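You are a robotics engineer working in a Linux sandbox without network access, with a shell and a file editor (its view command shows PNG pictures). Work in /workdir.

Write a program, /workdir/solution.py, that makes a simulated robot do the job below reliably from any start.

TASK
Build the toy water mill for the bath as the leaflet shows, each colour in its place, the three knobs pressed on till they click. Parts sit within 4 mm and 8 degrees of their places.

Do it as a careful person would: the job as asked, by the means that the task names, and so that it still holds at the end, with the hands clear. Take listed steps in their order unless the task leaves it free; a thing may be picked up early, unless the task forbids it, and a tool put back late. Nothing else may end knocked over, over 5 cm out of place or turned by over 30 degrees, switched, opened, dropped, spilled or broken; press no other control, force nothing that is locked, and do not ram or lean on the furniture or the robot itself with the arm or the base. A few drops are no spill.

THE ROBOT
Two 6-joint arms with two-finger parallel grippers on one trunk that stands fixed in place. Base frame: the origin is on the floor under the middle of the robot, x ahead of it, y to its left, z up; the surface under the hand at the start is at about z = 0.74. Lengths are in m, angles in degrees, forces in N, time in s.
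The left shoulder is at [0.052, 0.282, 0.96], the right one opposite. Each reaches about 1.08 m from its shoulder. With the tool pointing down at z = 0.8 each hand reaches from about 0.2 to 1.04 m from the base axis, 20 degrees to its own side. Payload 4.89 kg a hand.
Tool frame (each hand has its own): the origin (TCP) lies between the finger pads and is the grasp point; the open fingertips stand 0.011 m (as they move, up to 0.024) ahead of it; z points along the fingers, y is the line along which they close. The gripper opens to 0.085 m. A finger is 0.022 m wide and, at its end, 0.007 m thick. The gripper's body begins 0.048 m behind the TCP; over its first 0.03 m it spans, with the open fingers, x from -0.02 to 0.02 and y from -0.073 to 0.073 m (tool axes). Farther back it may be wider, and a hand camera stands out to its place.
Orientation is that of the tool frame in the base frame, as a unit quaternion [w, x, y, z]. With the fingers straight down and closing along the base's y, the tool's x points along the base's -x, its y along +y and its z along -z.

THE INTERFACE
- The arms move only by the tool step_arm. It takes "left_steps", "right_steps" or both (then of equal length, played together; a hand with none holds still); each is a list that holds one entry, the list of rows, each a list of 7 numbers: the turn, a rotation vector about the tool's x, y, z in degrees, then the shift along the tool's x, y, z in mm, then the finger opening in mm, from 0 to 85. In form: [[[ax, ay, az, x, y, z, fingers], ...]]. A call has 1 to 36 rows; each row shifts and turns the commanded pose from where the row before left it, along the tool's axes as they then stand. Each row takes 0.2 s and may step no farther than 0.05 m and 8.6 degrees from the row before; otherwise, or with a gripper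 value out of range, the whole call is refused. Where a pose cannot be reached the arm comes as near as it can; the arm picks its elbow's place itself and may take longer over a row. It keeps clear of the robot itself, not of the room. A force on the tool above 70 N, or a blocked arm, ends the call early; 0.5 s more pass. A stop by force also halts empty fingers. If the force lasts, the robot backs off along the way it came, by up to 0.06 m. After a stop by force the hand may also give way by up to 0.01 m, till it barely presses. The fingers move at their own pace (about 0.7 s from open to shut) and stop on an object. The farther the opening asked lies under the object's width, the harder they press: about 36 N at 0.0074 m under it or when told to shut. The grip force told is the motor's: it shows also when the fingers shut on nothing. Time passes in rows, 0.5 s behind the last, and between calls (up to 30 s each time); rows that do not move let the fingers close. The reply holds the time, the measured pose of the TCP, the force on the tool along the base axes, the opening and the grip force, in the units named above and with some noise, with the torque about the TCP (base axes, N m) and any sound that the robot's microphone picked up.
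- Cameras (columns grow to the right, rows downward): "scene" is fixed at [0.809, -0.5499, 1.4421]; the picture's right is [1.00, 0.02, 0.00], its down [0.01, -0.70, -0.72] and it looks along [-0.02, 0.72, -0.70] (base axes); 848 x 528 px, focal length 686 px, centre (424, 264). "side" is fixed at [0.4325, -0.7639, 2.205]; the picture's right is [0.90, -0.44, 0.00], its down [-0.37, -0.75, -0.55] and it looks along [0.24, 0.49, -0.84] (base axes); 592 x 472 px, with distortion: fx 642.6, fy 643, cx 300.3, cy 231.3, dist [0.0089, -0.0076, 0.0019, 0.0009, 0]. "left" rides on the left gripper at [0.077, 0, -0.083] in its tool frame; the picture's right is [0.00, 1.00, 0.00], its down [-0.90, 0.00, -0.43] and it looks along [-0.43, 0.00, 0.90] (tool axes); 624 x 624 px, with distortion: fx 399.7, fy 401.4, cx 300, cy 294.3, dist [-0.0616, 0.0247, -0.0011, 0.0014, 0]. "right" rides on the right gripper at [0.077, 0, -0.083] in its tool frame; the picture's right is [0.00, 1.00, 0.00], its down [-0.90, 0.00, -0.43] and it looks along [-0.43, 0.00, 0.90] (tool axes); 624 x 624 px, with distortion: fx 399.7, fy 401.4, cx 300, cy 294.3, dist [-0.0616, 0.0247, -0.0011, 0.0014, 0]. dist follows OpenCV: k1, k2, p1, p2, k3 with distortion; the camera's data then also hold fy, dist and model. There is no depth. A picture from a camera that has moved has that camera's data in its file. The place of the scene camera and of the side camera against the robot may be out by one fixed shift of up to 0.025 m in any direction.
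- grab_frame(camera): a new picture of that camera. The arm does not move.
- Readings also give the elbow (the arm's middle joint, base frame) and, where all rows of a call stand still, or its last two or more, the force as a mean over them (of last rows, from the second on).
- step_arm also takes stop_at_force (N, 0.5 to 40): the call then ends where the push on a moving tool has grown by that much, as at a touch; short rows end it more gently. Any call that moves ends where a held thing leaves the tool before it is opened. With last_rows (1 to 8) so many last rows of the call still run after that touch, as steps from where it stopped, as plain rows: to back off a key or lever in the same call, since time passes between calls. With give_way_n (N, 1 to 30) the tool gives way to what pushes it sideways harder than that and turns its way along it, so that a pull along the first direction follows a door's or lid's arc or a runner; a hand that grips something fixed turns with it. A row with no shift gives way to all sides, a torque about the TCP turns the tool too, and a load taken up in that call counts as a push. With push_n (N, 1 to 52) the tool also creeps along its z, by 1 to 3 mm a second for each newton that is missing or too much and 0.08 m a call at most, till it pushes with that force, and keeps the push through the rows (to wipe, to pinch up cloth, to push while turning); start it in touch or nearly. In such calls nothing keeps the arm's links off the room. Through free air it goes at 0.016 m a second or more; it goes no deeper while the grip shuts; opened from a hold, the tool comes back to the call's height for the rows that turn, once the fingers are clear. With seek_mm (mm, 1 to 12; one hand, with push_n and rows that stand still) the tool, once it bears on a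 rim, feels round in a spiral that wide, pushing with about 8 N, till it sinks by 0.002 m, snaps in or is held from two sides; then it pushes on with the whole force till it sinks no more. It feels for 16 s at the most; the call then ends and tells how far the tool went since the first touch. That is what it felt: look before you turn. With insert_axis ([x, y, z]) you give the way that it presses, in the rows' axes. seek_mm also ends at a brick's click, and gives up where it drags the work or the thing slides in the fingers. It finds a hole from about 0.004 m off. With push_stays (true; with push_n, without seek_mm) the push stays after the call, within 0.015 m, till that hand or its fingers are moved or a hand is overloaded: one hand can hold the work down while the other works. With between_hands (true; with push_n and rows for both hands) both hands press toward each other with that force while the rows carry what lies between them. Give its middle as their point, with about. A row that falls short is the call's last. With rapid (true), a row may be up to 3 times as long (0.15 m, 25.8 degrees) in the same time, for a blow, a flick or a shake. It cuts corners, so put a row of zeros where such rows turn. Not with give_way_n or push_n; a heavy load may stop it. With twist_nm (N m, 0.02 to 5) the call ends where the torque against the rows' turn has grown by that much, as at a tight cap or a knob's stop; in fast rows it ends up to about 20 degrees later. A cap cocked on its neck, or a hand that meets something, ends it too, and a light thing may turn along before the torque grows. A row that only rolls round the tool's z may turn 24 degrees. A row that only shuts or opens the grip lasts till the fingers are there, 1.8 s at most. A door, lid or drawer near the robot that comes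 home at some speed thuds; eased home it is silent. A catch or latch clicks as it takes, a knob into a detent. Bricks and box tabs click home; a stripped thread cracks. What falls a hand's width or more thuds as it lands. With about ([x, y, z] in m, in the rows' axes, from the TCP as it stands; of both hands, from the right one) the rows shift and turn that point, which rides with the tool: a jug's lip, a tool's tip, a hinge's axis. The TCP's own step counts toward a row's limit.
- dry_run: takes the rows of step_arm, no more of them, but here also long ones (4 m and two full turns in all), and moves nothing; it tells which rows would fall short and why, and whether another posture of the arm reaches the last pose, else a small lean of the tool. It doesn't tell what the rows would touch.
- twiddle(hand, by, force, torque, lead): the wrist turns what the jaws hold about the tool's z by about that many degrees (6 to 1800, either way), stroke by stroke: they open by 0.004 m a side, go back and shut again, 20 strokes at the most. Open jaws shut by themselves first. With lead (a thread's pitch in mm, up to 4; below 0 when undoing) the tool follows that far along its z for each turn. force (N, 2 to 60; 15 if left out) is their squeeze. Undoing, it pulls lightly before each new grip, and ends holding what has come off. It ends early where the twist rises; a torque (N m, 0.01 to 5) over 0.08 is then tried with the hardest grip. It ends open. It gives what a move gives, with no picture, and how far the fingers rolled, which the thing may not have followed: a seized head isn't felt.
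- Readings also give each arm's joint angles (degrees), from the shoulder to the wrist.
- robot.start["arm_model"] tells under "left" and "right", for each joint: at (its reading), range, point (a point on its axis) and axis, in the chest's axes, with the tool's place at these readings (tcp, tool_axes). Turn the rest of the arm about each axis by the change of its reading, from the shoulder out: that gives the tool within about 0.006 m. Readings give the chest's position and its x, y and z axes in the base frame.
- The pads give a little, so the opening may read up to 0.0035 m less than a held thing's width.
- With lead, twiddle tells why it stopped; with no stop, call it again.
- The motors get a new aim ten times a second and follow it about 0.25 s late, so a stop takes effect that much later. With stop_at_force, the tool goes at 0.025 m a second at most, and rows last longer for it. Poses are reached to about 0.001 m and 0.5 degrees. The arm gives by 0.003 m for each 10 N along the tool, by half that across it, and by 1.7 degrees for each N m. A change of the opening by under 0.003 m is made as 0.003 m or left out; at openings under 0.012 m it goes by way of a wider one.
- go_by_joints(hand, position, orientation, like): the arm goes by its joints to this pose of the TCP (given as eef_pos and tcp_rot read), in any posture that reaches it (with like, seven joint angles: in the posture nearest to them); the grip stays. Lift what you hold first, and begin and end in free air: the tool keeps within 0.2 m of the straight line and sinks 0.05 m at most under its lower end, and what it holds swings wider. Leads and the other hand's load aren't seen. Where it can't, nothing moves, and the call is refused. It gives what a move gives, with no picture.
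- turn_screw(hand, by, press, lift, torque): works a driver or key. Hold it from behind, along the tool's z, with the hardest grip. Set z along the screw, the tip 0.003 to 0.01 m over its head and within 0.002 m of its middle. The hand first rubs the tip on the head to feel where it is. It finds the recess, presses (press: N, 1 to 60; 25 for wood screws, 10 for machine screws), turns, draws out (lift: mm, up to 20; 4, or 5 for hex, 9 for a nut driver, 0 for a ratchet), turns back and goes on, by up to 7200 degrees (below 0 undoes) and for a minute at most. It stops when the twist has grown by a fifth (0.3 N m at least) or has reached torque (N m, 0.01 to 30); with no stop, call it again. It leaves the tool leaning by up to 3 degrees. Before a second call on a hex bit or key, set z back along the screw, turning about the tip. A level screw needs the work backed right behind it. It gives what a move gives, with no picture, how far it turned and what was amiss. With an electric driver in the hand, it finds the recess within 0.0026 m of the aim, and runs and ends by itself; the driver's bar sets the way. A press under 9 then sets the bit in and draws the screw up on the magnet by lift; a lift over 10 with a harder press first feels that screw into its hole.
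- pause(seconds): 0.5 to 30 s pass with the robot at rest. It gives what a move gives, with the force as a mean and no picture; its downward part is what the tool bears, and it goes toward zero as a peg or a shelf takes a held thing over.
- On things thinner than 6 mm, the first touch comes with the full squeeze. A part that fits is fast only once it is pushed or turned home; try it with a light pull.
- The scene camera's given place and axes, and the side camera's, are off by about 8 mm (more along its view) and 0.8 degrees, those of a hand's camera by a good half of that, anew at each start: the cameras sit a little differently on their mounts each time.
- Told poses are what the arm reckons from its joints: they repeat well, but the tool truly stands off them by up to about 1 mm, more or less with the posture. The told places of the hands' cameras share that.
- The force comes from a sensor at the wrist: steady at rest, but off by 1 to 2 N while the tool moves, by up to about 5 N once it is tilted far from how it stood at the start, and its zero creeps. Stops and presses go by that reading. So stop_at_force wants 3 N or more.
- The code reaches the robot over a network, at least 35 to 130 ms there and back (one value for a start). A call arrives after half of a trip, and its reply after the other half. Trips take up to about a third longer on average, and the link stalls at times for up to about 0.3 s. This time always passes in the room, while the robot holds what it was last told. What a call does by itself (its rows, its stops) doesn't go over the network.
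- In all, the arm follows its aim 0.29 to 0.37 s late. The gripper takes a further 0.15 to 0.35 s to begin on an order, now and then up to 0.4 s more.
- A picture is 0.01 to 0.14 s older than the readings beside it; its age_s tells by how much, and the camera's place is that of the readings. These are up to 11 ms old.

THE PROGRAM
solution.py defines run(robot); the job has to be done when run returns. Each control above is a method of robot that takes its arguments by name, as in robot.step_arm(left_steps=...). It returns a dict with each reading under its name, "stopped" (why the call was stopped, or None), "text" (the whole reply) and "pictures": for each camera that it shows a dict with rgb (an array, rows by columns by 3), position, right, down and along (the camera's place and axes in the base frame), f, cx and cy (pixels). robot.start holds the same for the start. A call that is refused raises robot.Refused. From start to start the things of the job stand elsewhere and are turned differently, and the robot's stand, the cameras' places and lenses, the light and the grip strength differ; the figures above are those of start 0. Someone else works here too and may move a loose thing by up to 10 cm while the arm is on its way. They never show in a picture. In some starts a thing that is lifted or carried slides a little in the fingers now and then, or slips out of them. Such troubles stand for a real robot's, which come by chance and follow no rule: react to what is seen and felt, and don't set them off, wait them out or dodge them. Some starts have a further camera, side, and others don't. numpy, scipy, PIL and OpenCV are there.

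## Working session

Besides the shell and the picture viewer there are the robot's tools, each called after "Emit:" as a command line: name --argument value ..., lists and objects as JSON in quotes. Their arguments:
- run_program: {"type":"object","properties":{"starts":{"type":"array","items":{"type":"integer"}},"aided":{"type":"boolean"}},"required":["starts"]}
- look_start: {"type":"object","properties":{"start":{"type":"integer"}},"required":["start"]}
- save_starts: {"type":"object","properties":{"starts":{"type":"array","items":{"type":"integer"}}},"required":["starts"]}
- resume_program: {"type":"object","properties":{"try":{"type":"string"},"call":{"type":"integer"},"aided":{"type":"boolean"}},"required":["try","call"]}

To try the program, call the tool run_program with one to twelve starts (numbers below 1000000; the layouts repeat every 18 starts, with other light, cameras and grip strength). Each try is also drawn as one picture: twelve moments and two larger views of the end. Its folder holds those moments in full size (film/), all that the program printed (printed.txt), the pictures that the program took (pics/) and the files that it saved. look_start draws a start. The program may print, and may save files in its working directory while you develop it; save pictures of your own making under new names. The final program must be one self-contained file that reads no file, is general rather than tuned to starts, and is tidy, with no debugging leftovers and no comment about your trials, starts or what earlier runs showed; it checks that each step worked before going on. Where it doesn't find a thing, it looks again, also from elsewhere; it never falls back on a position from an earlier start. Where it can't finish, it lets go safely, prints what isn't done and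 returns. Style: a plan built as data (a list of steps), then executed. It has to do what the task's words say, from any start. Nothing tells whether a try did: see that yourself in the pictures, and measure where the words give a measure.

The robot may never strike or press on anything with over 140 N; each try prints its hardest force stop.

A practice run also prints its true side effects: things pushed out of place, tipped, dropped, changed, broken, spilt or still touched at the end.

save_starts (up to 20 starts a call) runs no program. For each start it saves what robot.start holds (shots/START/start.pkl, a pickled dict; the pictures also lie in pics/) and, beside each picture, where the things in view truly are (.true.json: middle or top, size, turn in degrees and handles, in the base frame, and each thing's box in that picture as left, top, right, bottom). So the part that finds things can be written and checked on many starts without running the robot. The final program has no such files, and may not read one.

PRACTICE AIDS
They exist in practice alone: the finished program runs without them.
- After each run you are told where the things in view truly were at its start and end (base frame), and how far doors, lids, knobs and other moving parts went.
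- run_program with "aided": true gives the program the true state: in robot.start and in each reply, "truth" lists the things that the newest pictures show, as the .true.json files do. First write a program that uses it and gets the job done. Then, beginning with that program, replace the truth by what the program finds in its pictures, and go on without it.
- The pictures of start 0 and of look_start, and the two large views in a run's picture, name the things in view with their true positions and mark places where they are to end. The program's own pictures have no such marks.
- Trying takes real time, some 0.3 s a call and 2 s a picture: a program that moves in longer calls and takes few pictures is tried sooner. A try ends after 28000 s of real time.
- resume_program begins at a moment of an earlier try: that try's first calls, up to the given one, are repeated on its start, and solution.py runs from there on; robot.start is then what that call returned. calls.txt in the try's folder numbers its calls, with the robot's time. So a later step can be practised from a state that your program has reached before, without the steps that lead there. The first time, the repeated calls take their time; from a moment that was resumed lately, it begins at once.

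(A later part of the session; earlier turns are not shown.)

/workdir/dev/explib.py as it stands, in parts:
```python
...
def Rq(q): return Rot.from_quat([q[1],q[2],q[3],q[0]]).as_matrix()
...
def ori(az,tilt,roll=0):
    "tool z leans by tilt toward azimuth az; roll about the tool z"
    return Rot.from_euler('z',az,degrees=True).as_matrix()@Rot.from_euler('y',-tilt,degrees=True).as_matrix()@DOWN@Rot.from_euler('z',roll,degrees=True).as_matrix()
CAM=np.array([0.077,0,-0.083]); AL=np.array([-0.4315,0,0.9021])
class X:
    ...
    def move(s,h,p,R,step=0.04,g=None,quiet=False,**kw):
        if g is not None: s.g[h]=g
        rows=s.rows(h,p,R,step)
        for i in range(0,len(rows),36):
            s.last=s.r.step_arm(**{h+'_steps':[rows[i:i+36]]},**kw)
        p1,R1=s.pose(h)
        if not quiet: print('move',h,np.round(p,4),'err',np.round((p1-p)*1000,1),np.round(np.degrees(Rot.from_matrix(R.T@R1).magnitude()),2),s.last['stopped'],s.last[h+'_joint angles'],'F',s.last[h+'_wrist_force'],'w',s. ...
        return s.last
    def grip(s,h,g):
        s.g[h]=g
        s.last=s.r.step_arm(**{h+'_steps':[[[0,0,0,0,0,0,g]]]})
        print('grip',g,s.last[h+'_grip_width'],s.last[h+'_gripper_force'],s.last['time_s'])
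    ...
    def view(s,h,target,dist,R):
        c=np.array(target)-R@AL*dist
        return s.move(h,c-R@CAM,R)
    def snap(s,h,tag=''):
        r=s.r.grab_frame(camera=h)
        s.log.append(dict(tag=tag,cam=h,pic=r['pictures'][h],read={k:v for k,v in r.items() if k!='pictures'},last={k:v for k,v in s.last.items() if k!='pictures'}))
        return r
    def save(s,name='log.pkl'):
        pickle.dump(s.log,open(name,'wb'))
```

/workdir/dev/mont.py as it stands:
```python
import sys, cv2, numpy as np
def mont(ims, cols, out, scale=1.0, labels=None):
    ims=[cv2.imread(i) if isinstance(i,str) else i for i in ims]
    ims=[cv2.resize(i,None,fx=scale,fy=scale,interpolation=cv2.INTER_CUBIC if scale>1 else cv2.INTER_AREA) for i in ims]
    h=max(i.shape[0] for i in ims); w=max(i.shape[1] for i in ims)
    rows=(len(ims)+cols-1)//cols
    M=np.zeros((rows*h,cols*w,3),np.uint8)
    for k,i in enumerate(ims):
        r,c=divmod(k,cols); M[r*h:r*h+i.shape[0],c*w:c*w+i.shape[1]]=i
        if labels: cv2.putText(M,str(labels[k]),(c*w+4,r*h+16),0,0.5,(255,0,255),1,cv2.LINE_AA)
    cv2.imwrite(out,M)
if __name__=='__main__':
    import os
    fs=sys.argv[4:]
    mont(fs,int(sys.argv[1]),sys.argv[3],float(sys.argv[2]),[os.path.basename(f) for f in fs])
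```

```bash
cd /workdir/dev; cat > ba.py <<'EOF'
import pickle,cv2,numpy as np,sys
from scipy.spatial.transform import Rotation as Rot
from scipy.optimize import least_squares
from explib import *
L=[l for l in pickle.load(open('../runs/003_start0/log.pkl','rb')) if l['tag']=='base']
np.set_printoptions(precision=3,suppress=True,linewidth=200)
c=L[0]['pic']; K=np.array([[c['f'],0,c['cx']],[0,c['fy'],c['cy']],[0,0,1]]); D=c['dist']
C0=Rot.from_euler('zxy',[90,0,-25.51],degrees=True).as_matrix()
def cams(mode):
    out=[]
    for l in L:
        c=l['pic']; C=Rot.from_matrix(np.array([c['right'],c['down'],c['along']]).T).as_matrix()
        p=np.array(l['last']['left_eef_pos']);R=Rq(l['last']['left_tcp_rot'])
        if mode=='cam': out.append((c['position'],C))
        elif mode=='tool': out.append((p+R@CAM,R@C0))
        else: out.append((p+C@C0.T@CAM,C))
    return out
sift=cv2.SIFT_create(contrastThreshold=0.02,enable_precise_upscale=True)
F=[]
for l in L:
    g=cv2.cvtColor(l['pic']['rgb'],cv2.COLOR_RGB2GRAY)
    k,d=sift.detectAndCompute(g,None)
    uv=np.array([a.pt for a in k]); sz=np.array([a.size for a in k]); ok=sz<6
    F.append((uv[ok],d[ok],cv2.undistortPoints(uv[ok,None],K,D)[:,0]))
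cm=cams('cam'); pairs=[]
bf=cv2.BFMatcher()
def tri(p1,d1,p2,d2):
    n=np.cross(d1,d2); nn=(n*n).sum(1); w=p2-p1
    t1=(np.cross(w,d2)*n).sum(1)/nn; t2=(np.cross(w,d1)*n).sum(1)/nn
    return t1,t2,(w*n).sum(1)/np.sqrt(nn)
for i in range(len(L)):
  for j in range(i):
    if np.linalg.norm(cm[i][0]-cm[j][0])<0.04: continue
    m=[(a.queryIdx,a.trainIdx) for a,b in bf.knnMatch(F[i][1],F[j][1],k=2) if a.distance<0.65*b.distance]
    if not m: continue
    m=np.array(m); a=np.c_[F[i][2][m[:,0]],np.ones(len(m))]; b=np.c_[F[j][2][m[:,1]],np.ones(len(m))]
    t1,t2,e=tri(cm[i][0],a@cm[i][1].T,cm[j][0],b@cm[j][1].T)
    X=cm[i][0]+t1[:,None]*(a@cm[i][1].T)
    ok=(np.abs(e)<0.012)&(t1>0.15)&(t2>0.15)&(X[:,0]>1.02)&(X[:,0]<1.3)&(X[:,2]>0.735)&(X[:,2]<1.0)&(np.abs(X[:,1]-0.1)<0.2)
    for k in np.where(ok)[0]: pairs.append((i,j,*a[k],*b[k]))
P=np.array(pairs); I=P[:,0].astype(int); J=P[:,1].astype(int); print(len(P),np.bincount(np.r_[I,J]))
for mode in ('cam','tool','mix'):
    cm=cams(mode); p=np.array([a for a,b in cm]); R=np.array([b for a,b in cm])
    def res(x,full=False):
        Q=R@Rot.from_rotvec(x[3:6]).as_matrix(); pp=p+R@x[:3]
        d1=np.einsum('nij,nj->ni',Q[I],P[:,2:5]); d2=np.einsum('nij,nj->ni',Q[J],P[:,5:8])
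        n=x[6:9]
        t1=(1-pp[I]@n)/(d1@n); X=pp[I]+t1[:,None]*d1
        if full: return X
        y=np.einsum('nji,nj->ni',Q[J],X-pp[J])
        return ((y[:,:2]/y[:,2:]-P[:,5:7])*400).ravel()
    d1=np.einsum('nij,nj->ni',R[I],P[:,2:5]); d2=np.einsum('nij,nj->ni',R[J],P[:,5:8])
    t1,_,_=tri(p[I],d1,p[J],d2); X=p[I]+t1[:,None]*d1
    n=least_squares(lambda n:(X@n-1)/np.linalg.norm(n),np.array([1.,0,-1])/0.3,loss='cauchy',f_scale=0.005).x
    x=np.r_[np.zeros(6),n]
    for s in (3,1,0.5): x=least_squares(res,x,loss='cauchy',f_scale=s,x_scale='jac').x
    r=res(x); print(mode,'tool-frame shift mm',C0@x[:3]*1000,'rot(cam) deg',np.degrees(x[3:6]),'med',np.median(np.abs(r)),'plane',x[6:9]/np.linalg.norm(x[6:9]),1/np.linalg.norm(x[6:9]))
X=res(x,True); print(np.percentile(X,[1,99],axis=0))
EOF
python3 ba.py
```

```text
3835 [675 542 744 622 489 337 227  14 101   4 193  50 325 328 270 223 290 608 253  31 152   0 185   0 365 642]
cam tool-frame shift mm [-2.825  3.377  2.794] rot(cam) deg [-0.049 -0.029  0.177] med 0.28932084171167105 plane [ 0.829  0.254 -0.498] 0.5348884541553109
tool tool-frame shift mm [-3.093  3.301  3.143] rot(cam) deg [-0.057 -0.053  0.279] med 0.38996337180541296 plane [ 0.826  0.255 -0.503] 0.5265215553665467
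mix tool-frame shift mm [-2.945  3.18   2.8  ] rot(cam) deg [-0.041 -0.018  0.218] med 0.27557643893139083 plane [ 0.828  0.253 -0.501] 0.5299761921227351
[[ 1.015 -0.044  0.751]
 [ 1.189  0.287  0.93 ]]
```

```bash
cd /workdir/dev; cat > fing0.py <<'EOF'
import pickle,cv2,numpy as np,sys
from scipy.spatial.transform import Rotation as Rot
from explib import *
from mont import mont
F=[l for l in pickle.load(open('../runs/003_start0/log.pkl','rb')) if l['tag']=='fingers']
c=F[0]['pic']; K=np.array([[c['f'],0,c['cx']],[0,c['fy'],c['cy']],[0,0,1]]); D=c['dist']
C0=Rot.from_euler('zxy',[90,0,-25.51],degrees=True).as_matrix()
C=C0@Rot.from_rotvec(np.radians([-0.041,-0.018,0.218])).as_matrix(); P=np.array([76.9,0,-83.1])+[-2.945,3.18,2.8]
def proj(X): return cv2.projectPoints((np.array(X,float)-P)@C,np.zeros(3),np.zeros(3),K,D)[0][:,0]
out=[]
for l,box in ((F[0],(420,350,620,570)),(F[8],(180,330,380,550))):
    w=l['last']['left_grip_width']*1000
    tip=11+np.sqrt(57.5**2-(37-(85.4-w)/2)**2)-44
    im=(255*(l['pic']['rgb'][:,:,::-1]/255.)**0.6).astype(np.uint8)
    S=4; im=cv2.resize(im[box[1]:box[3],box[0]:box[2]],None,fx=S,fy=S,interpolation=cv2.INTER_CUBIC)
    for s in (1,-1):
      for x in (11,-11):
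        for y in (w/2,w/2+7):
          for z in (tip,tip-37.5):
            u=(proj([[x,s*y,z]])[0]-box[:2]+0.5)*S-0.5
            cv2.circle(im,tuple(np.round(u).astype(int).tolist()),2,(0,0,255),-1)
    out.append(im)
mont(out,2,'../view/a.png')
def back(u,ax,val):
    d=C@np.r_[cv2.undistortPoints(np.array([[u]],float),K,D)[0,0],1]; return P+d*(val-P[ax])/d[ax]
for u in ([173,601],[225,601],[278,616],[333,601],[385,601]): print(back(u,2,-48))
EOF
python3 fing0.py
```

```text
[  8.02082781 -16.02696741 -48.        ]
[  8.18097307  -8.2177745  -48.        ]
[  4.0018655   -0.46051153 -48.        ]
[  8.23099598   7.83254909 -48.        ]
[  8.10555301  15.56522686 -48.        ]
```

View /workdir/view/a.png

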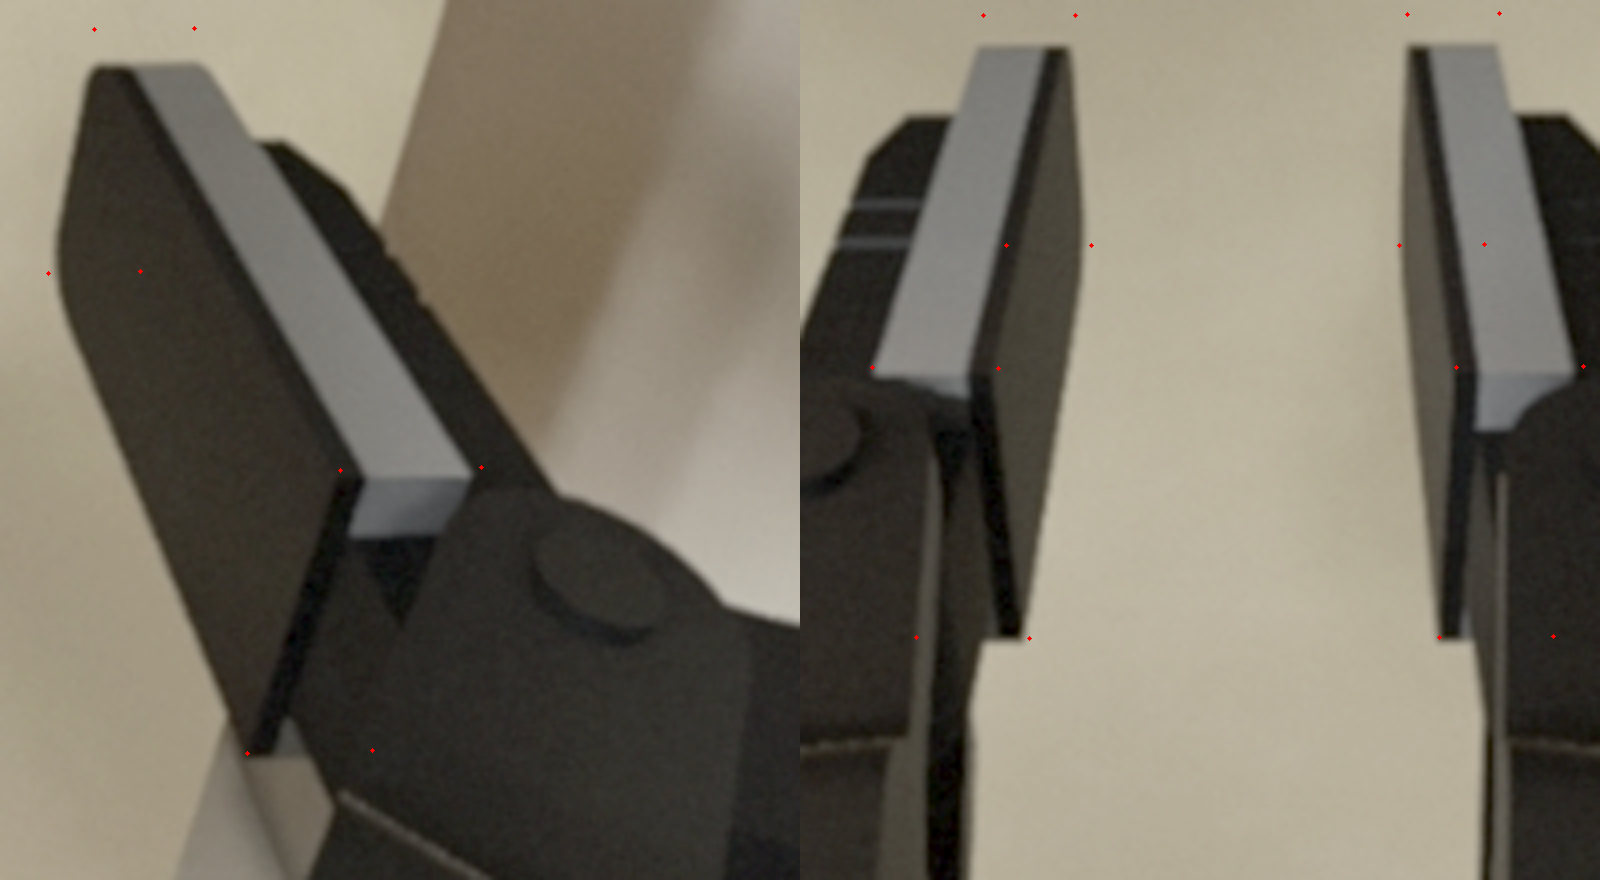

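```bash
cd /workdir/dev
python3 - <<'EOF'
import pickle,cv2,numpy as np
from scipy.spatial.transform import Rotation as Rot
from explib import *
l=[l for l in pickle.load(open('../runs/003_start0/log.pkl','rb')) if l['tag']=='base'][0]
c=l['pic']; K=np.array([[c['f'],0,c['cx']],[0,c['fy'],c['cy']],[0,0,1]]); D=c['dist']
C0=Rot.from_euler('zxy',[90,0,-25.51],degrees=True).as_matrix()
C=np.array([c['right'],c['down'],c['along']]).T; R=C@C0.T
P=np.array(l['last']['left_eef_pos'])+R@(CAM+np.array([-2.945,3.18,2.8])/1000)
C=C@Rot.from_rotvec(np.radians([-0.041,-0.018,0.218])).as_matrix()
for u in ([159,131],[242,132],[400,129],[60,124]):
    d=C@np.r_[cv2.undistortPoints(np.array([[u]],float),K,D)[0,0],1]; print(P+d*(0.75-P[2])/d[2])
EOF
```

```text
[0.75555016 0.12839042 0.75      ]
[0.75679145 0.17624164 0.75      ]
[0.75549087 0.26654471 0.75      ]
[0.75062833 0.07107114 0.75      ]
```

```bash
cd /workdir; cat dev/explib.py > solution.py; cat >> solution.py <<'EOF'
def run(robot):
    import sys; sys.stdout=open('out.txt','w')
    x=X(robot)
    T={}
    for t in robot.start['truth']: T.setdefault(t['name'],[]).append(np.array(t['centre']))
    T['white']=[np.array([0.7555,0.1284,0.75])]; T['red']=[np.array([0.7555,0.2665,0.75])]
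    def v(t,R,tag,h='left',zt=0.885):
        look=R@AL
        d=(zt-t[2]-(R@CAM)[2]*-1)/(-look[2])
        x.view(h,t,d,R); x.snap(h,tag)
    x.move('right',[0.5,-0.45,1.05],ori(0,0))
    for az,tilt in ((0,0),(0,25),(-100,-15),(90,10)):
        for t in ([0.67,0.06],[0.67,0.22],[0.72,0.39],[0.8,0.45],[0.88,0.35],[0.76,0.2],[0.76,0.05],[0.72,-0.09],[0.80,-0.05]):
            v(np.r_[t,0.755],ori(az,tilt),'parts')
    x.move('left',[0.7,0.2,1.05],ori(0,0))
    P=np.array([0.6,0.05,1.15]); Rr=ori(45,108); pr=P-Rr@AL*0.165-Rr@CAM
    x.move('right',[0.5,-0.3,1.1],Rr)
    Rl=ori(-135,25)
    def show(name,k,z,w,az,op):
        c=T[name][k]; R=ori(az,0); g=np.r_[c[:2],z]
        x.move('left',np.r_[c[:2],1.0],R,g=op)
        x.move('left',g+[0,0,0.04],R); x.move('left',g,R,step=0.015); x.move('left',g,R)
        x.snap('left','pre '+name)
        x.grip('left',w-4); print(x.last['text'])
        x.snap('left','held0 '+name)
        x.move('left',np.r_[c[:2],1.05],R); x.snap('left','held '+name)
        pl=P-Rl[:,2]*(z-0.74)
        x.move('left',[0.65,0.2,1.17],ori(-90,10))
        x.move('left',pl,Rl)
        x.move('right',pr,Rr); x.snap('right','under '+name)
        x.move('right',pr+[0.03,-0.04,0.02],Rr); x.snap('right','under2 '+name)
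        x.move('right',[0.5,-0.3,1.1],Rr)
        x.move('left',[0.65,0.2,1.17],ori(-90,10))
        x.move('left',np.r_[c[:2],1.0],R)
        x.move('left',g+[0,0,0.01],R); x.move('left',g+[0,0,-0.003],R,stop_at_force=3)
        x.grip('left',op)
        x.move('left',np.r_[c[:2],1.0],R)
    show('orange mill pillar',0,0.818,22,0,40)
    show('toy buoy',0,0.771,28,0,45)
    show('white',0,0.769,20,-90,35)
    show('red',0,0.769,20,0,35)
    show('mill spinner',0,0.768,22,-32,35)
    show('large mill funnel',0,0.790,56,-45,70)
    show('mill sieve',0,0.775,10,0,35)
    show('yellow paddle wheel',0,0.775,58,31,75)
    x.save()
EOF
```

```text
(no output)
```

Emit:
run_program --starts '[0]' --aided true

```text
start 0: the program ran to its end; ended at 327 s after 251 calls; force stops 0; side effects: none; picture: runs/004_start0/film.png
truly, at the start (base frame, m): water mill base middle [0.853, 0.146, 0.768], turned -90.0 degrees; orange mill pillar middle [0.851, 0.35, 0.789], turned -66.0 degrees; green mill pillar middle [0.94, -0.03, 0.786], turned -74.0 degrees; orange mill pillar middle [0.953, 0.3, 0.789], turned -78.0 degrees; green mill pillar middle [0.884, -0.067, 0.786], turned -88.0 degrees; purple mill pillar middle [0.932, 0.388, 0.794], turned -98.0 degrees; red paddle wheel middle [0.799, 0.481, 0.766], turned -112.0 degrees; yellow paddle wheel middle [0.665, 0.347, 0.766], turned -59.0 degrees; pink paddle wheel middle [0.93, -0.156, 0.766], turned -97.0 degrees; long mill bridge middle [0.664, 0.147, 0.765], turned -79.0 degrees; short mill bridge middle [0.675, -0.113, 0.744], turned -89.0 degrees; mill spinner middle [0.752, -0.044, 0.747], turned -77.0 degrees; small mill funnel middle [0.769, -0.127, 0.758], turned -69.0 degrees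; large mill funnel middle [0.78, 0.344, 0.762], turned -96.0 degrees; mill sieve middle [0.691, 0.439, 0.753], turned -93.0 degrees; toy buoy middle [0.75, 0.068, 0.763], turned -80.0 degrees
truly, at the end (base frame, m): water mill base middle [0.898, 0.125, 0.768], turned -87.0 degrees; orange mill pillar middle [0.852, 0.351, 0.789], turned -67.0 degrees; green mill pillar middle [0.94, -0.03, 0.786], turned -74.0 degrees; orange mill pillar middle [0.953, 0.3, 0.789], turned -78.0 degrees; green mill pillar middle [0.884, -0.067, 0.786], turned -88.0 degrees; purple mill pillar middle [0.932, 0.388, 0.794], turned -98.0 degrees; red paddle wheel middle [0.799, 0.481, 0.766], turned -112.0 degrees; yellow paddle wheel middle [0.665, 0.347, 0.766], turned -60.0 degrees; pink paddle wheel middle [0.93, -0.156, 0.766], turned -97.0 degrees; long mill bridge middle [0.664, 0.147, 0.765], turned -79.0 degrees; short mill bridge middle [0.675, -0.113, 0.744], turned -89.0 degrees; mill spinner middle [0.752, -0.043, 0.747], turned -77.0 degrees; small mill funnel middle [0.769, -0.127, 0.758], turned -69.0 degrees; large mill funnel middle [0.779, 0.343, 0.762], turned -96.0 degrees; mill sieve middle [0.69, 0.439, 0.753], turned -93.0 degrees; toy buoy middle [0.751, 0.068, 0.763], turned -79.0 degrees
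```

```bash
cd /workdir; grep -E "^grip|sound|heard" runs/004_start0/out.txt | tr '\n' ';'; echo; grep "^move" runs/004_start0/out.txt | python3 -c "
import sys,re
for i,l in enumerate(sys.stdin):
    F=eval(re.search(r'F (\[.*?\])',l).group(1))
    if max(map(abs,F))>2.5 or 'None' not in l: print(i,l.strip()[:230])
" | head -30; python3 -c "
import pickle,cv2,sys
sys.path.insert(0,'dev')
from mont import mont
L=pickle.load(open('runs/004_start0/log.pkl','rb'))
import numpy as np
U=[l for l in L if l['tag'].startswith('under ')]
mont([l['pic']['rgb'][130:430,150:450,::-1].copy() for l in U],4,'view/a.png',1.5,[l['tag'] for l in U])
U=[l for l in L if l['tag'].startswith('held ') or l['tag'].startswith('pre ')]
mont([l['pic']['rgb'][:,:,::-1].copy() for l in U],6,'view/b.png',0.5,[l['tag']+str(l['last']['time_s']) for l in U])
"
```

```text
grip 18 0.018 0.0 78.7;grip 40 0.04 0.1 101.4;grip 24 0.0275 17.9 110.6;grip 45 0.0447 0.1 132.2;grip 16 0.0213 20.9 144.5;grip 35 0.0355 0.1 167.6;grip 16 0.022 20.9 178.4;grip 35 0.0352 0.1 200.1;grip 18 0.024 21.4 211.8;grip 35 0.0355 0.1 231.4;grip 52 0.056 20.6 241.2;grip 70 0.07 0.1 260.2;grip 6 0.014 24.0 269.4;grip 35 0.0348 0.1 291.0;grip 54 0.0575 17.2 299.6;grip 75 0.0747 0.1 324.5;
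38 move right [ 0.5 -0.3  1.1] err [  2.2 -19.5  -5.4] 16.66 None [-42.7, 19.0, 0.0, 143.2, 272.5, 8.4, 25.4] F [0.5, -0.8, -4.4] w 0.0853 t 73.0
46 move right [0.5545 0.0045 1.1352] err [-2.2  0.5 -0.6] 0.24 None [20.0, 34.8, 0.0, 116.2, 260.6, 66.4, 8.0] F [0.9, -1.3, -4.8] w 0.0853 t 89.0
47 move right [ 0.5845 -0.0355  1.1552] err [ 1.2 -0.5 -0.1] 0.52 None [12.9, 32.8, 0.0, 114.8, 258.9, 59.4, 11.5] F [1.8, -0.2, -4.6] w 0.0853 t 90.1
48 move right [ 0.5 -0.3  1.1] err [ 50.2 154.5  33.7] 0.14 None [-3.9, 29.5, 0.0, 127.4, 273.1, 44.1, 19.5] F [1.4, -0.6, -4.0] w 0.0853 t 91.6
51 move left [0.851 0.35  0.828] err [0.2 0.1 9. ] 0.41 None [-4.7, 49.5, 0.0, 64.3, 114.2, 89.9, -4.4] F [-2.1, -1.6, 19.9] w 0.0187 t 98.7
52 move left [0.851 0.35  0.815] err [ 0.9  0.6 23.6] 0.34 stopped in row 1 (left hand): the force on the tool changed by as much as was asked; the commanded pose now lies on the row's line, as far along as the tool got [-4.7, 49.5, 
61 move right [0.5545 0.0045 1.1352] err [-0.6  0.6 -1. ] 0.14 None [19.8, 35.0, 0.0, 115.9, 260.7, 65.9, 8.3] F [1.6, -1.3, -4.8] w 0.0853 t 119.6
62 move right [ 0.5845 -0.0355  1.1552] err [ 0.3 -1.1  0.1] 0.14 None [12.8, 32.4, 0.0, 115.2, 258.5, 59.4, 11.0] F [1.3, -0.8, -4.8] w 0.0853 t 120.7
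63 move right [ 0.5 -0.3  1.1] err [ 49.5 154.8  33.1] 0.31 None [-3.7, 29.4, 0.0, 127.7, 273.0, 44.6, 19.1] F [1.5, -0.9, -5.1] w 0.0853 t 122.2
67 move left [0.75  0.068 0.768] err [0.  0.2 2.7] 0.23 stopped in row 1 (left hand): the force on the tool changed by as much as was asked; the commanded pose now lies on the row's line, as far along as the tool got [17.0, 51.5, 0.0
76 move right [0.5545 0.0045 1.1352] err [-0.6 -0.8 -0.5] 0.12 None [19.7, 34.9, 0.0, 116.1, 260.6, 66.0, 8.3] F [1.1, -1.1, -4.6] w 0.0853 t 153.8
77 move right [ 0.5845 -0.0355  1.1552] err [0.4 0.4 0.7] 0.17 None [13.1, 32.4, 0.0, 115.1, 258.3, 59.8, 10.9] F [1.0, -1.0, -4.5] w 0.0853 t 154.9
78 move right [ 0.5 -0.3  1.1] err [ 50.7 155.5  33.3] 0.12 None [-3.7, 29.6, 0.0, 127.3, 273.0, 44.4, 19.3] F [1.0, -0.1, -4.6] w 0.0853 t 156.4
82 move left [0.7555 0.1284 0.766 ] err [ 0.4 -0.7  2.8] 0.44 stopped in row 1 (left hand): the force on the tool changed by as much as was asked; the commanded pose now lies on the row's line, as far along as the tool got [12.7, 49.
91 move right [0.5545 0.0045 1.1352] err [-0.1  0.4  0. ] 0.06 None [19.8, 34.9, 0.0, 115.9, 260.5, 66.1, 8.3] F [1.1, -1.3, -4.9] w 0.0853 t 187.6
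92 move right [ 0.5845 -0.0355  1.1552] err [-0.3 -0.3  0.2] 0.17 None [13.0, 32.4, 0.0, 115.2, 258.5, 59.7, 10.9] F [1.6, -0.8, -4.6] w 0.0853 t 188.7
93 move right [ 0.5 -0.3  1.1] err [ 50.2 154.3  33.4] 0.12 None [-3.9, 29.5, 0.0, 127.4, 273.1, 44.2, 19.5] F [1.4, -0.7, -4.2] w 0.0853 t 190.2
97 move left [0.7555 0.2665 0.766 ] err [0.4 0.2 2.6] 0.43 stopped in row 1 (left hand): the force on the tool changed by as much as was asked; the commanded pose now lies on the row's line, as far along as the tool got [1.6, 44.8, 0
106 move right [0.5545 0.0045 1.1352] err [-0.3  0.1  0. ] 0.06 None [19.8, 34.9, 0.0, 116.0, 260.6, 66.1, 8.3] F [1.5, -1.5, -4.6] w 0.0853 t 220.0
107 move right [ 0.5845 -0.0355  1.1552] err [-0.3 -0.2  0.2] 0.17 None [13.1, 32.4, 0.0, 115.2, 258.5, 59.7, 10.9] F [1.5, -0.6, -4.7] w 0.0853 t 221.1
108 move right [ 0.5 -0.3  1.1] err [ 50.1 154.6  32.9] 0.12 None [-3.9, 29.6, 0.0, 127.4, 273.2, 44.2, 19.4] F [1.2, -0.7, -4.5] w 0.0853 t 222.6
112 move left [ 0.752 -0.044  0.765] err [0.3 0.6 3.9] 0.12 stopped in row 1 (left hand): the force on the tool changed by as much as was asked; the commanded pose now lies on the row's line, as far along as the tool got [24.5, 59.6, 
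121 move right [0.5545 0.0045 1.1352] err [-0.6  0.3 -0.4] 0.06 None [19.8, 34.9, 0.0, 116.0, 260.6, 66.1, 8.3] F [1.7, -1.4, -4.5] w 0.0853 t 249.0
122 move right [ 0.5845 -0.0355  1.1552] err [ 0.1 -0.4  0.5] 0.17 None [13.0, 32.4, 0.0, 115.2, 258.5, 59.6, 10.9] F [1.3, -0.9, -4.6] w 0.0853 t 250.1
123 move right [ 0.5 -0.3  1.1] err [ 50.  154.4  33.6] 0.12 None [-3.9, 29.5, 0.0, 127.4, 273.1, 44.2, 19.4] F [1.4, -0.7, -4.3] w 0.0853 t 251.6
127 move left [0.78  0.344 0.787] err [-0.2 -0.7  3.1] 0.25 stopped in row 1 (left hand): the force on the tool changed by as much as was asked; the commanded pose now lies on the row's line, as far along as the tool got [-4.6, 44.2, 
136 move right [0.5545 0.0045 1.1352] err [-0.1  0.1 -0.1] 0.06 None [19.8, 34.9, 0.0, 115.9, 260.5, 66.1, 8.3] F [1.4, -1.4, -5.0] w 0.0853 t 278.4
137 move right [ 0.5845 -0.0355  1.1552] err [ 0.2 -0.2  0.1] 0.17 None [13.0, 32.5, 0.0, 115.1, 258.5, 59.7, 10.9] F [1.8, -1.2, -4.9] w 0.0853 t 279.5
138 move right [ 0.5 -0.3  1.1] err [ 49.4 154.7  33.7] 0.12 None [-3.9, 29.5, 0.0, 127.5, 273.1, 44.3, 19.4] F [1.6, -0.1, -4.4] w 0.0853 t 281.0
142 move left [0.691 0.439 0.772] err [-0.2 -0.3  2.8] 0.26 stopped in row 1 (left hand): the force on the tool changed by as much as was asked; the commanded pose now lies on the row's line, as far along as the tool got [-14.0, 36.0,
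```

View /workdir/view/a.png

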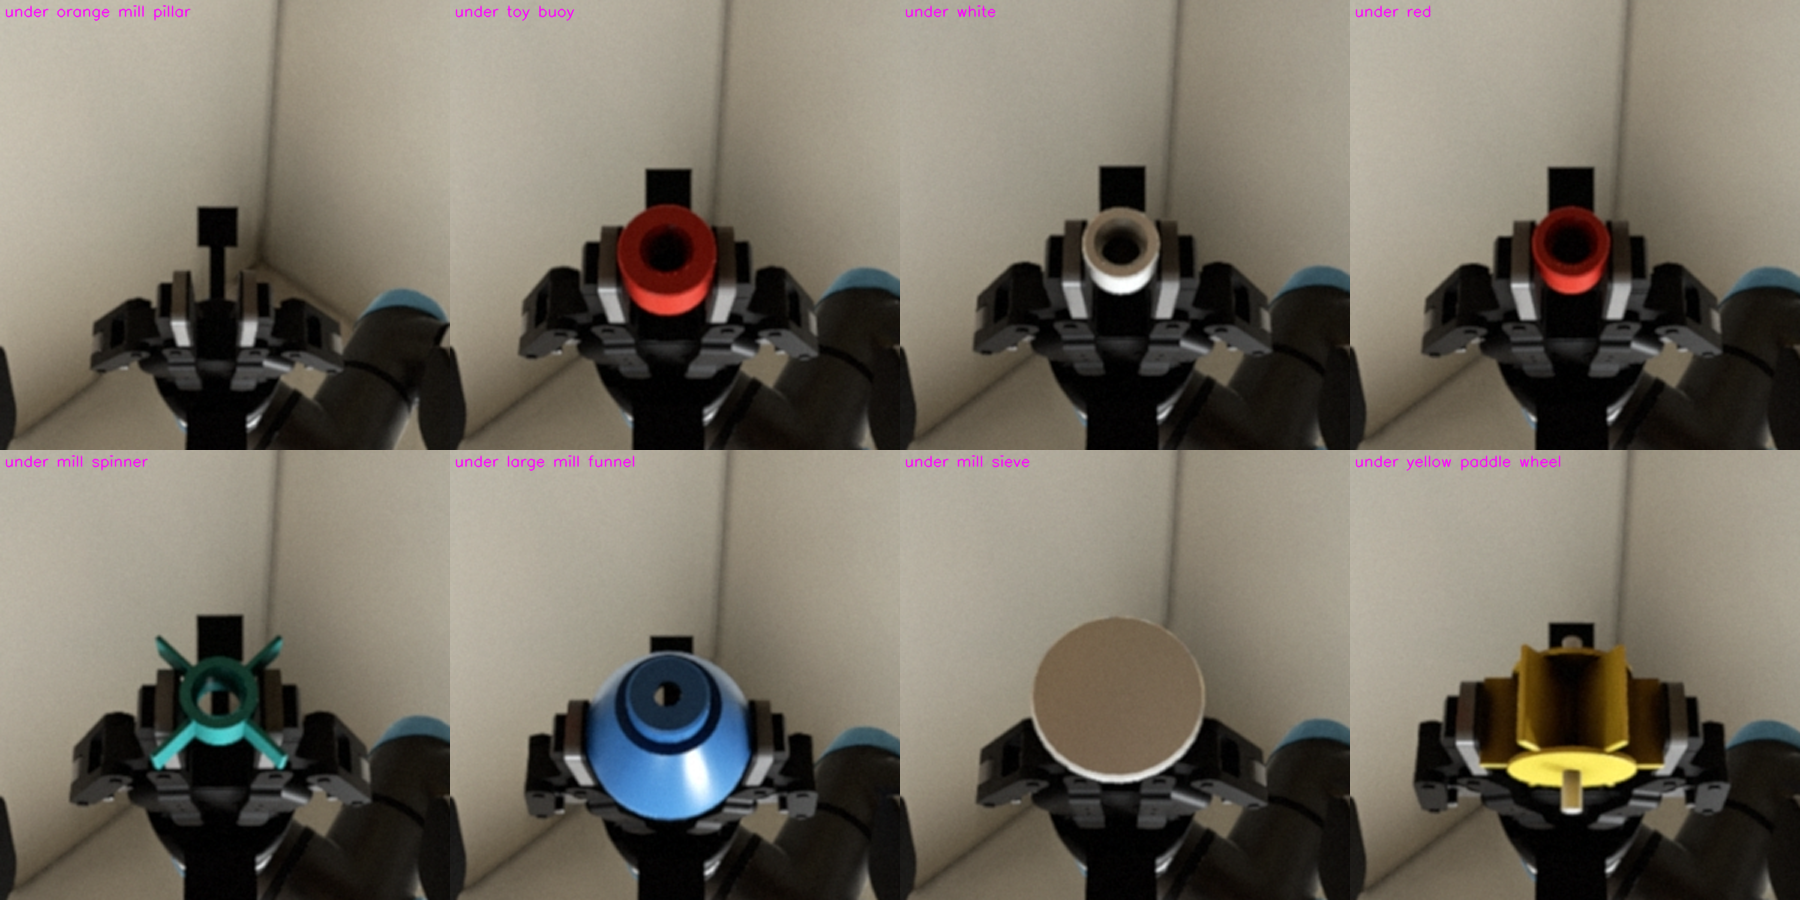

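View /workdir/view/b.png

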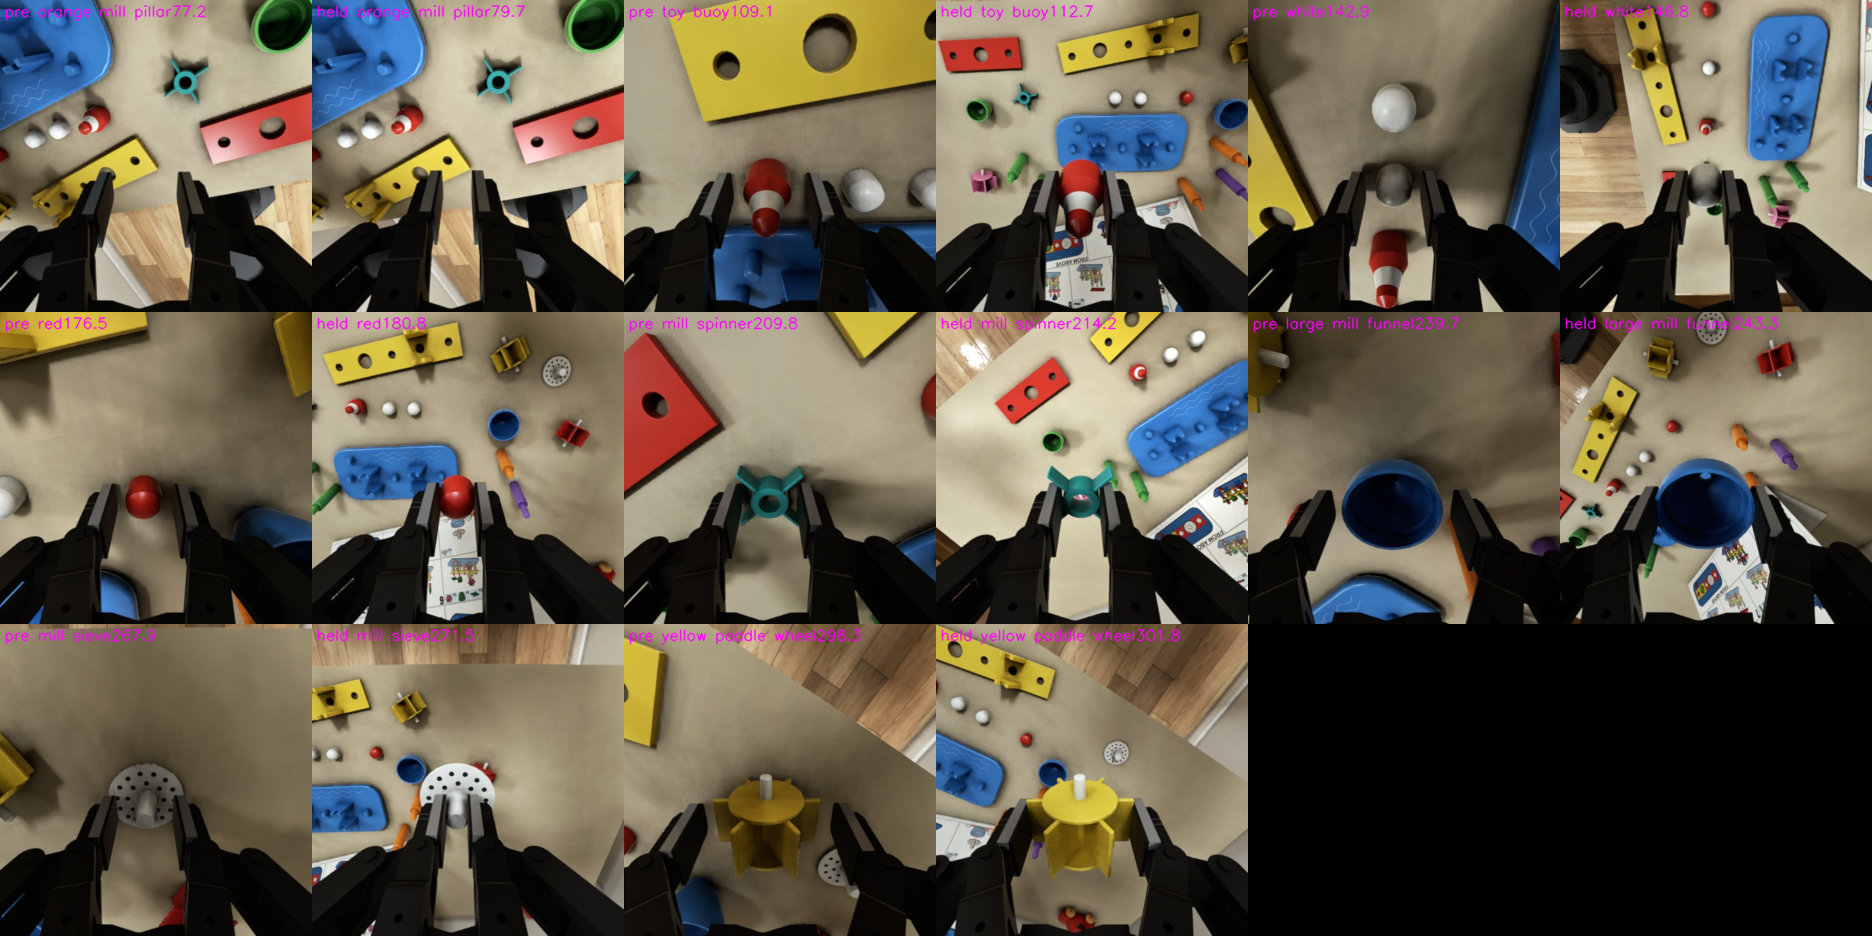

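```bash
cd /workdir; grep "^move" runs/004_start0/out.txt | sed -n '18,22p;27,30p;36,47p;50,57p' | cut -c1-160; python3 -c "
import pickle,cv2,sys
sys.path.insert(0,'dev')
from mont import mont
L=pickle.load(open('runs/004_start0/log.pkl','rb'))
for l in L[:42]:
    t=[t for t in l['read'].get('truth',[]) if 'base' in t['name']]
    print(l['last']['time_s'],t and t[0]['centre'][:2],end='; ')
"
```

```text
move left [ 0.6149 -0.09    0.885 ] err [0.2 0.6 0.5] 0.21 None [37.1, 37.1, 0.0, 88.8, 146.5, 104.9, 34.5] F [0.4, 0.4, 0.1] w 0.0853 t 36.9
move left [ 0.6949 -0.05    0.885 ] err [ 0.2 -0.2  0.2] 0.33 None [30.5, 40.7, 0.0, 82.4, 144.9, 102.1, 28.3] F [0.2, 0.2, 0.0] w 0.0853 t 39.1
move left [0.6683 0.0502 0.885 ] err [-0.4 -0.3 -0.7] 0.22 None [25.4, 39.2, 0.0, 75.6, 110.8, 104.5, -74.2] F [0.0, -0.1, 0.1] w 0.0853 t 42.8
move left [0.6683 0.2102 0.885 ] err [0.2 0.2 0.1] 0.12 None [12.6, 29.6, 0.0, 92.6, 121.7, 104.9, -87.5] F [0.2, -0.3, 0.4] w 0.0853 t 44.5
move left [0.7183 0.3802 0.885 ] err [-0.3 -0.2  0.5] 0.25 None [-2.9, 30.1, 0.0, 93.1, 126.6, 104.5, -103.5] F [-0.1, -1.0, 0.5] w 0.0853 t 46.2
move left [ 0.7183 -0.0998  0.885 ] err [-0.2 -0.4  0.4] 0.33 None [33.2, 60.8, 0.0, 34.8, 89.5, 104.0, -66.2] F [0.0, 0.6, 0.0] w 0.0853 t 54.8
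move left [ 0.7983 -0.0598  0.885 ] err [-0.4 -0.1 -0.3] 0.25 None [28.1, 72.9, 0.0, 11.0, 79.4, 104.0, -71.4] F [0.3, 0.2, 0.4] w 0.0853 t 57.0
move left [0.67   0.0084 0.885 ] err [ 49.5 -28.7   0.3] 67.49 None [27.3, 49.2, 0.0, 57.3, 104.2, 100.8, -175.3] F [0.3, 0.1, 0.2] w 0.0853 t 60.7
move left [0.67   0.1684 0.885 ] err [  48.6 -187.7    0. ] 67.61 None [27.3, 49.0, 0.0, 57.6, 104.3, 100.8, -175.3] F [0.5, 0.4, 0.3] w 0.0853 t 61.6
move left [ 0.72   -0.1416  0.885 ] err [ -1.4 123.7   0.3] 67.42 None [27.4, 49.4, 0.0, 56.6, 102.8, 101.4, -175.2] F [-0.1, -0.2, 0.1] w 0.0853 t 67.2
move left [ 0.8    -0.1016  0.885 ] err [-81.5  82.9   0.2] 67.41 None [27.4, 49.5, 0.0, 56.4, 102.8, 101.4, -175.1] F [0.1, -0.4, 0.7] w 0.0853 t 68.1
move left [0.7  0.2  1.05] err [  18.5 -218.6 -164.8] 157.28 None [27.4, 49.5, 0.0, 56.5, 102.8, 101.4, -175.1] F [0.1, -0.2, 0.7] w 0.0853 t 69.0
move right [ 0.5 -0.3  1.1] err [  2.2 -19.5  -5.4] 16.66 None [-42.7, 19.0, 0.0, 143.2, 272.5, 8.4, 25.4] F [0.5, -0.8, -4.4] w 0.0853 t 73.0
move left [0.851 0.35  1.   ] err [-132.4 -368.7 -114.5] 157.04 None [27.6, 49.7, 0.0, 56.1, 102.4, 101.8, -175.1] F [0.2, -0.1, 0.4] w 0.04 t 74.6
move left [0.851 0.35  0.858] err [-132.3 -367.7   27.6] 157.04 None [27.5, 49.6, 0.0, 56.3, 102.5, 101.8, -175.2] F [0.4, -0.5, 0.1] w 0.04 t 75.5
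move left [0.851 0.35  0.818] err [-132.3 -367.7   67.6] 157.04 None [27.5, 49.6, 0.0, 56.3, 102.5, 101.8, -175.2] F [0.2, -0.4, 0.1] w 0.04 t 76.4
move left [0.851 0.35  0.818] err [-132.3 -367.7   67.6] 157.04 None [27.5, 49.6, 0.0, 56.3, 102.5, 101.8, -175.2] F [0.3, -0.1, 0.3] w 0.04 t 77.2
move left [0.851 0.35  1.05 ] err [-132.4 -366.8 -164.5] 157.04 None [27.4, 49.5, 0.0, 56.5, 102.6, 101.8, -175.2] F [0.3, -0.2, 0.1] w 0.018 t 79.7
move left [0.65 0.2  1.17] err [-1.1 -1.7  1.2] 0.32 None [4.5, 15.1, 0.0, 69.4, 85.4, 80.3, -85.5] F [-0.7, -0.6, 0.6] w 0.018 t 83.6
move left [0.6233 0.0733 1.2207] err [1.2 0.2 0.8] 0.22 None [12.2, 30.7, 0.0, 38.3, 54.9, 69.2, -125.7] F [-0.9, 0.1, 0.2] w 0.018 t 86.5
move right [0.5545 0.0045 1.1352] err [-2.2  0.5 -0.6] 0.24 None [20.0, 34.8, 0.0, 116.2, 260.6, 66.4, 8.0] F [0.9, -1.3, -4.8] w 0.0853 t 89.0
move left [0.65 0.2  1.17] err [-0.1  0.4  0.1] 0.21 None [4.2, 15.3, 0.0, 69.3, 85.1, 80.1, -85.9] F [-0.4, -0.4, 0.4] w 0.018 t 93.8
move left [0.851 0.35  1.   ] err [0.4 0.2 0.8] 0.41 None [-4.7, 43.2, 0.0, 50.9, 94.3, 89.8, -4.7] F [-0.7, -0.1, 0.4] w 0.018 t 97.1
move left [0.851 0.35  0.828] err [0.2 0.1 9. ] 0.41 None [-4.7, 49.5, 0.0, 64.3, 114.2, 89.9, -4.4] F [-2.1, -1.6, 19.9] w 0.0187 t 98.7
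move left [0.851 0.35  0.815] err [ 0.9  0.6 23.6] 0.34 stopped in row 1 (left hand): the force on the tool changed by as much as was asked; the commanded pose 
move left [0.851 0.35  1.   ] err [ 0.6 -0.1 -1.1] 0.62 None [-4.5, 43.8, 0.0, 49.9, 93.2, 90.5, -4.7] F [-0.4, 0.1, 0.0] w 0.0405 t 103.1
move left [0.75  0.068 1.   ] err [-0.1 -1.1 -1. ] 0.43 None [17.2, 40.1, 0.0, 56.3, 96.5, 90.2, 17.5] F [-0.5, 0.1, 0.4] w 0.0452 t 105.3
move left [0.75  0.068 0.811] err [ 0.4 -0.3  0.1] 0.47 None [16.9, 48.7, 0.0, 69.9, 118.5, 89.6, 16.7] F [0.0, 0.0, 0.6] w 0.0452 t 107.0
move left [0.75  0.068 0.771] err [ 0.3 -0.5  0.8] 0.47 None [17.2, 51.5, 0.0, 71.2, 122.9, 90.2, 16.9] F [-0.5, 0.1, 0.1] w 0.0452 t 108.2
5.0 [0.853, 0.146]; 7.4 [0.853, 0.146]; 9.1 [0.853, 0.146]; 10.6 [0.853, 0.146]; 13.0 [0.853, 0.146]; 14.7 [0.853, 0.146]; 17.1 [0.853, 0.146]; 18.6 [0.853, 0.146]; 20.8 [0.853, 0.146]; 23.5 [0.853, 0.146]; 25.1 [0.853, 0.146]; 26.8 [0.853, 0.146]; 28.9 [0.853, 0.146]; 31.3 [0.853, 0.146]; 33.9 [0.853, 0.146]; 35.4 [0.853, 0.146]; 36.9 [0.853, 0.146]; 39.1 [0.853, 0.146]; 42.8 [0.853, 0.146]; 44.5 [0.853, 0.146]; 46.2 [0.853, 0.146]; 47.6 [0.853, 0.146]; 49.2 [0.853, 0.146]; 51.8 [0.853, 0.146]; 53.3 [0.853, 0.146]; 54.8 [0.853, 0.146]; 57.0 [0.853, 0.146]; 60.7 [0.853, 0.146]; 61.6 [0.853, 0.146]; 62.6 [0.853, 0.146]; 63.5 [0.853, 0.146]; 64.4 [0.853, 0.146]; 65.3 [0.853, 0.146]; 66.2 [0.853, 0.146]; 67.2 [0.853, 0.146]; 68.1 [0.853, 0.146]; 77.2 [0.853, 0.146]; 78.7 [0.853, 0.146]; 79.7 [0.853, 0.146]; 89.0 [0.853, 0.146]; 90.1 [0.853, 0.146]; 109.1 [0.853, 0.146]; 
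```

```bash
cd /workdir; python3 -c "
import pickle,cv2,sys
L=pickle.load(open('runs/004_start0/log.pkl','rb'))
for l in L[41:]:
    t=[t for t in l['read'].get('truth',[]) if 'base' in t['name']]
    print(l['tag'],l['last']['time_s'],t and t[0]['centre'][:2],end='; ')
"; echo;  grep "^move left" runs/004_start0/out.txt | awk '{t=$NF} t>225 && t<245' | cut -c1-160
```

```text
pre toy buoy 109.1 [0.853, 0.146]; held0 toy buoy 110.6 [0.853, 0.146]; held toy buoy 112.7 [0.853, 0.146]; under toy buoy 119.6 [0.853, 0.146]; under2 toy buoy 120.7 [0.853, 0.146]; pre white 142.9 [0.898, 0.125]; held0 white 144.5 [0.898, 0.125]; held white 146.8 [0.898, 0.125]; under white 153.8 [0.898, 0.125]; under2 white 154.9 [0.898, 0.125]; pre red 176.5 [0.898, 0.125]; held0 red 178.4 [0.898, 0.125]; held red 180.8 [0.898, 0.125]; under red 187.6 [0.898, 0.125]; under2 red 188.7 [0.898, 0.125]; pre mill spinner 209.8 [0.898, 0.125]; held0 mill spinner 211.8 [0.898, 0.125]; held mill spinner 214.2 [0.898, 0.125]; under mill spinner 220.0 [0.898, 0.125]; under2 mill spinner 221.1 [0.898, 0.125]; pre large mill funnel 239.7 [0.898, 0.125]; held0 large mill funnel 241.2 [0.898, 0.125]; held large mill funnel 243.3 [0.898, 0.125]; under large mill funnel 249.0 [0.898, 0.125]; under2 large mill funnel 250.1 [0.898, 0.125]; pre mill sieve 267.9 [0.898, 0.125]; held0 mill sieve 269.4 [0.898, 0.125]; held mill sieve 271.5 [0.898, 0.125]; under mill sieve 278.4 [0.898, 0.125]; under2 mill sieve 279.5 [0.898, 0.125]; pre yellow paddle wheel 298.3 [0.898, 0.125]; held0 yellow paddle wheel 299.6 [0.898, 0.125]; held yellow paddle wheel 301.8 [0.898, 0.125]; under yellow paddle wheel 310.2 [0.898, 0.125]; under2 yellow paddle wheel 312.2 [0.898, 0.125]; 
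move left [ 0.752 -0.044  1.   ] err [ 0.  -1.1  1. ] 0.26 None [24.7, 51.1, 0.0, 36.6, 87.8, 90.0, -7.4] F [0.2, 0.3, 0.5] w 0.024 t 226.9
move left [ 0.752 -0.044  0.778] err [-0.9  0.5 -0.8] 0.12 None [24.6, 58.9, 0.0, 55.2, 114.0, 90.0, -7.6] F [-0.2, -0.3, 1.0] w 0.024 t 228.8
move left [ 0.752 -0.044  0.765] err [0.3 0.6 3.9] 0.12 stopped in row 1 (left hand): the force on the tool changed by as much as was asked; the commanded pose 
move left [ 0.752 -0.044  1.   ] err [ 0.3 -0.2  0.2] 0.05 None [24.6, 51.1, 0.0, 36.6, 87.7, 90.0, -7.5] F [-0.2, -0.2, 0.0] w 0.0355 t 233.3
move left [0.78  0.344 1.   ] err [-2.   0.3  0.4] 0.42 None [-4.7, 32.1, 0.0, 69.3, 101.3, 89.8, -49.4] F [0.3, -0.3, 0.1] w 0.0705 t 235.9
move left [0.78  0.344 0.83 ] err [0.4 0.4 0.3] 0.24 None [-4.7, 41.1, 0.0, 81.1, 122.3, 90.0, -49.9] F [0.1, 0.2, 1.0] w 0.0705 t 237.6
move left [0.78  0.344 0.79 ] err [ 0.6  0.4 -0.4] 0.29 None [-4.7, 44.2, 0.0, 82.3, 126.7, 90.0, -49.9] F [-0.4, -0.4, 0.8] w 0.0705 t 238.8
move left [0.78  0.344 0.79 ] err [-0.5 -0.5 -0.3] 0.56 None [-4.5, 44.3, 0.0, 82.0, 126.1, 90.4, -49.2] F [0.7, -0.3, 0.3] w 0.0705 t 239.7
move left [0.78  0.344 1.05 ] err [-0.7 -0.6 -0.6] 0.25 None [-4.6, 31.2, 0.0, 63.5, 94.7, 89.9, -49.4] F [-0.4, 0.1, -0.1] w 0.056 t 243.3
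```

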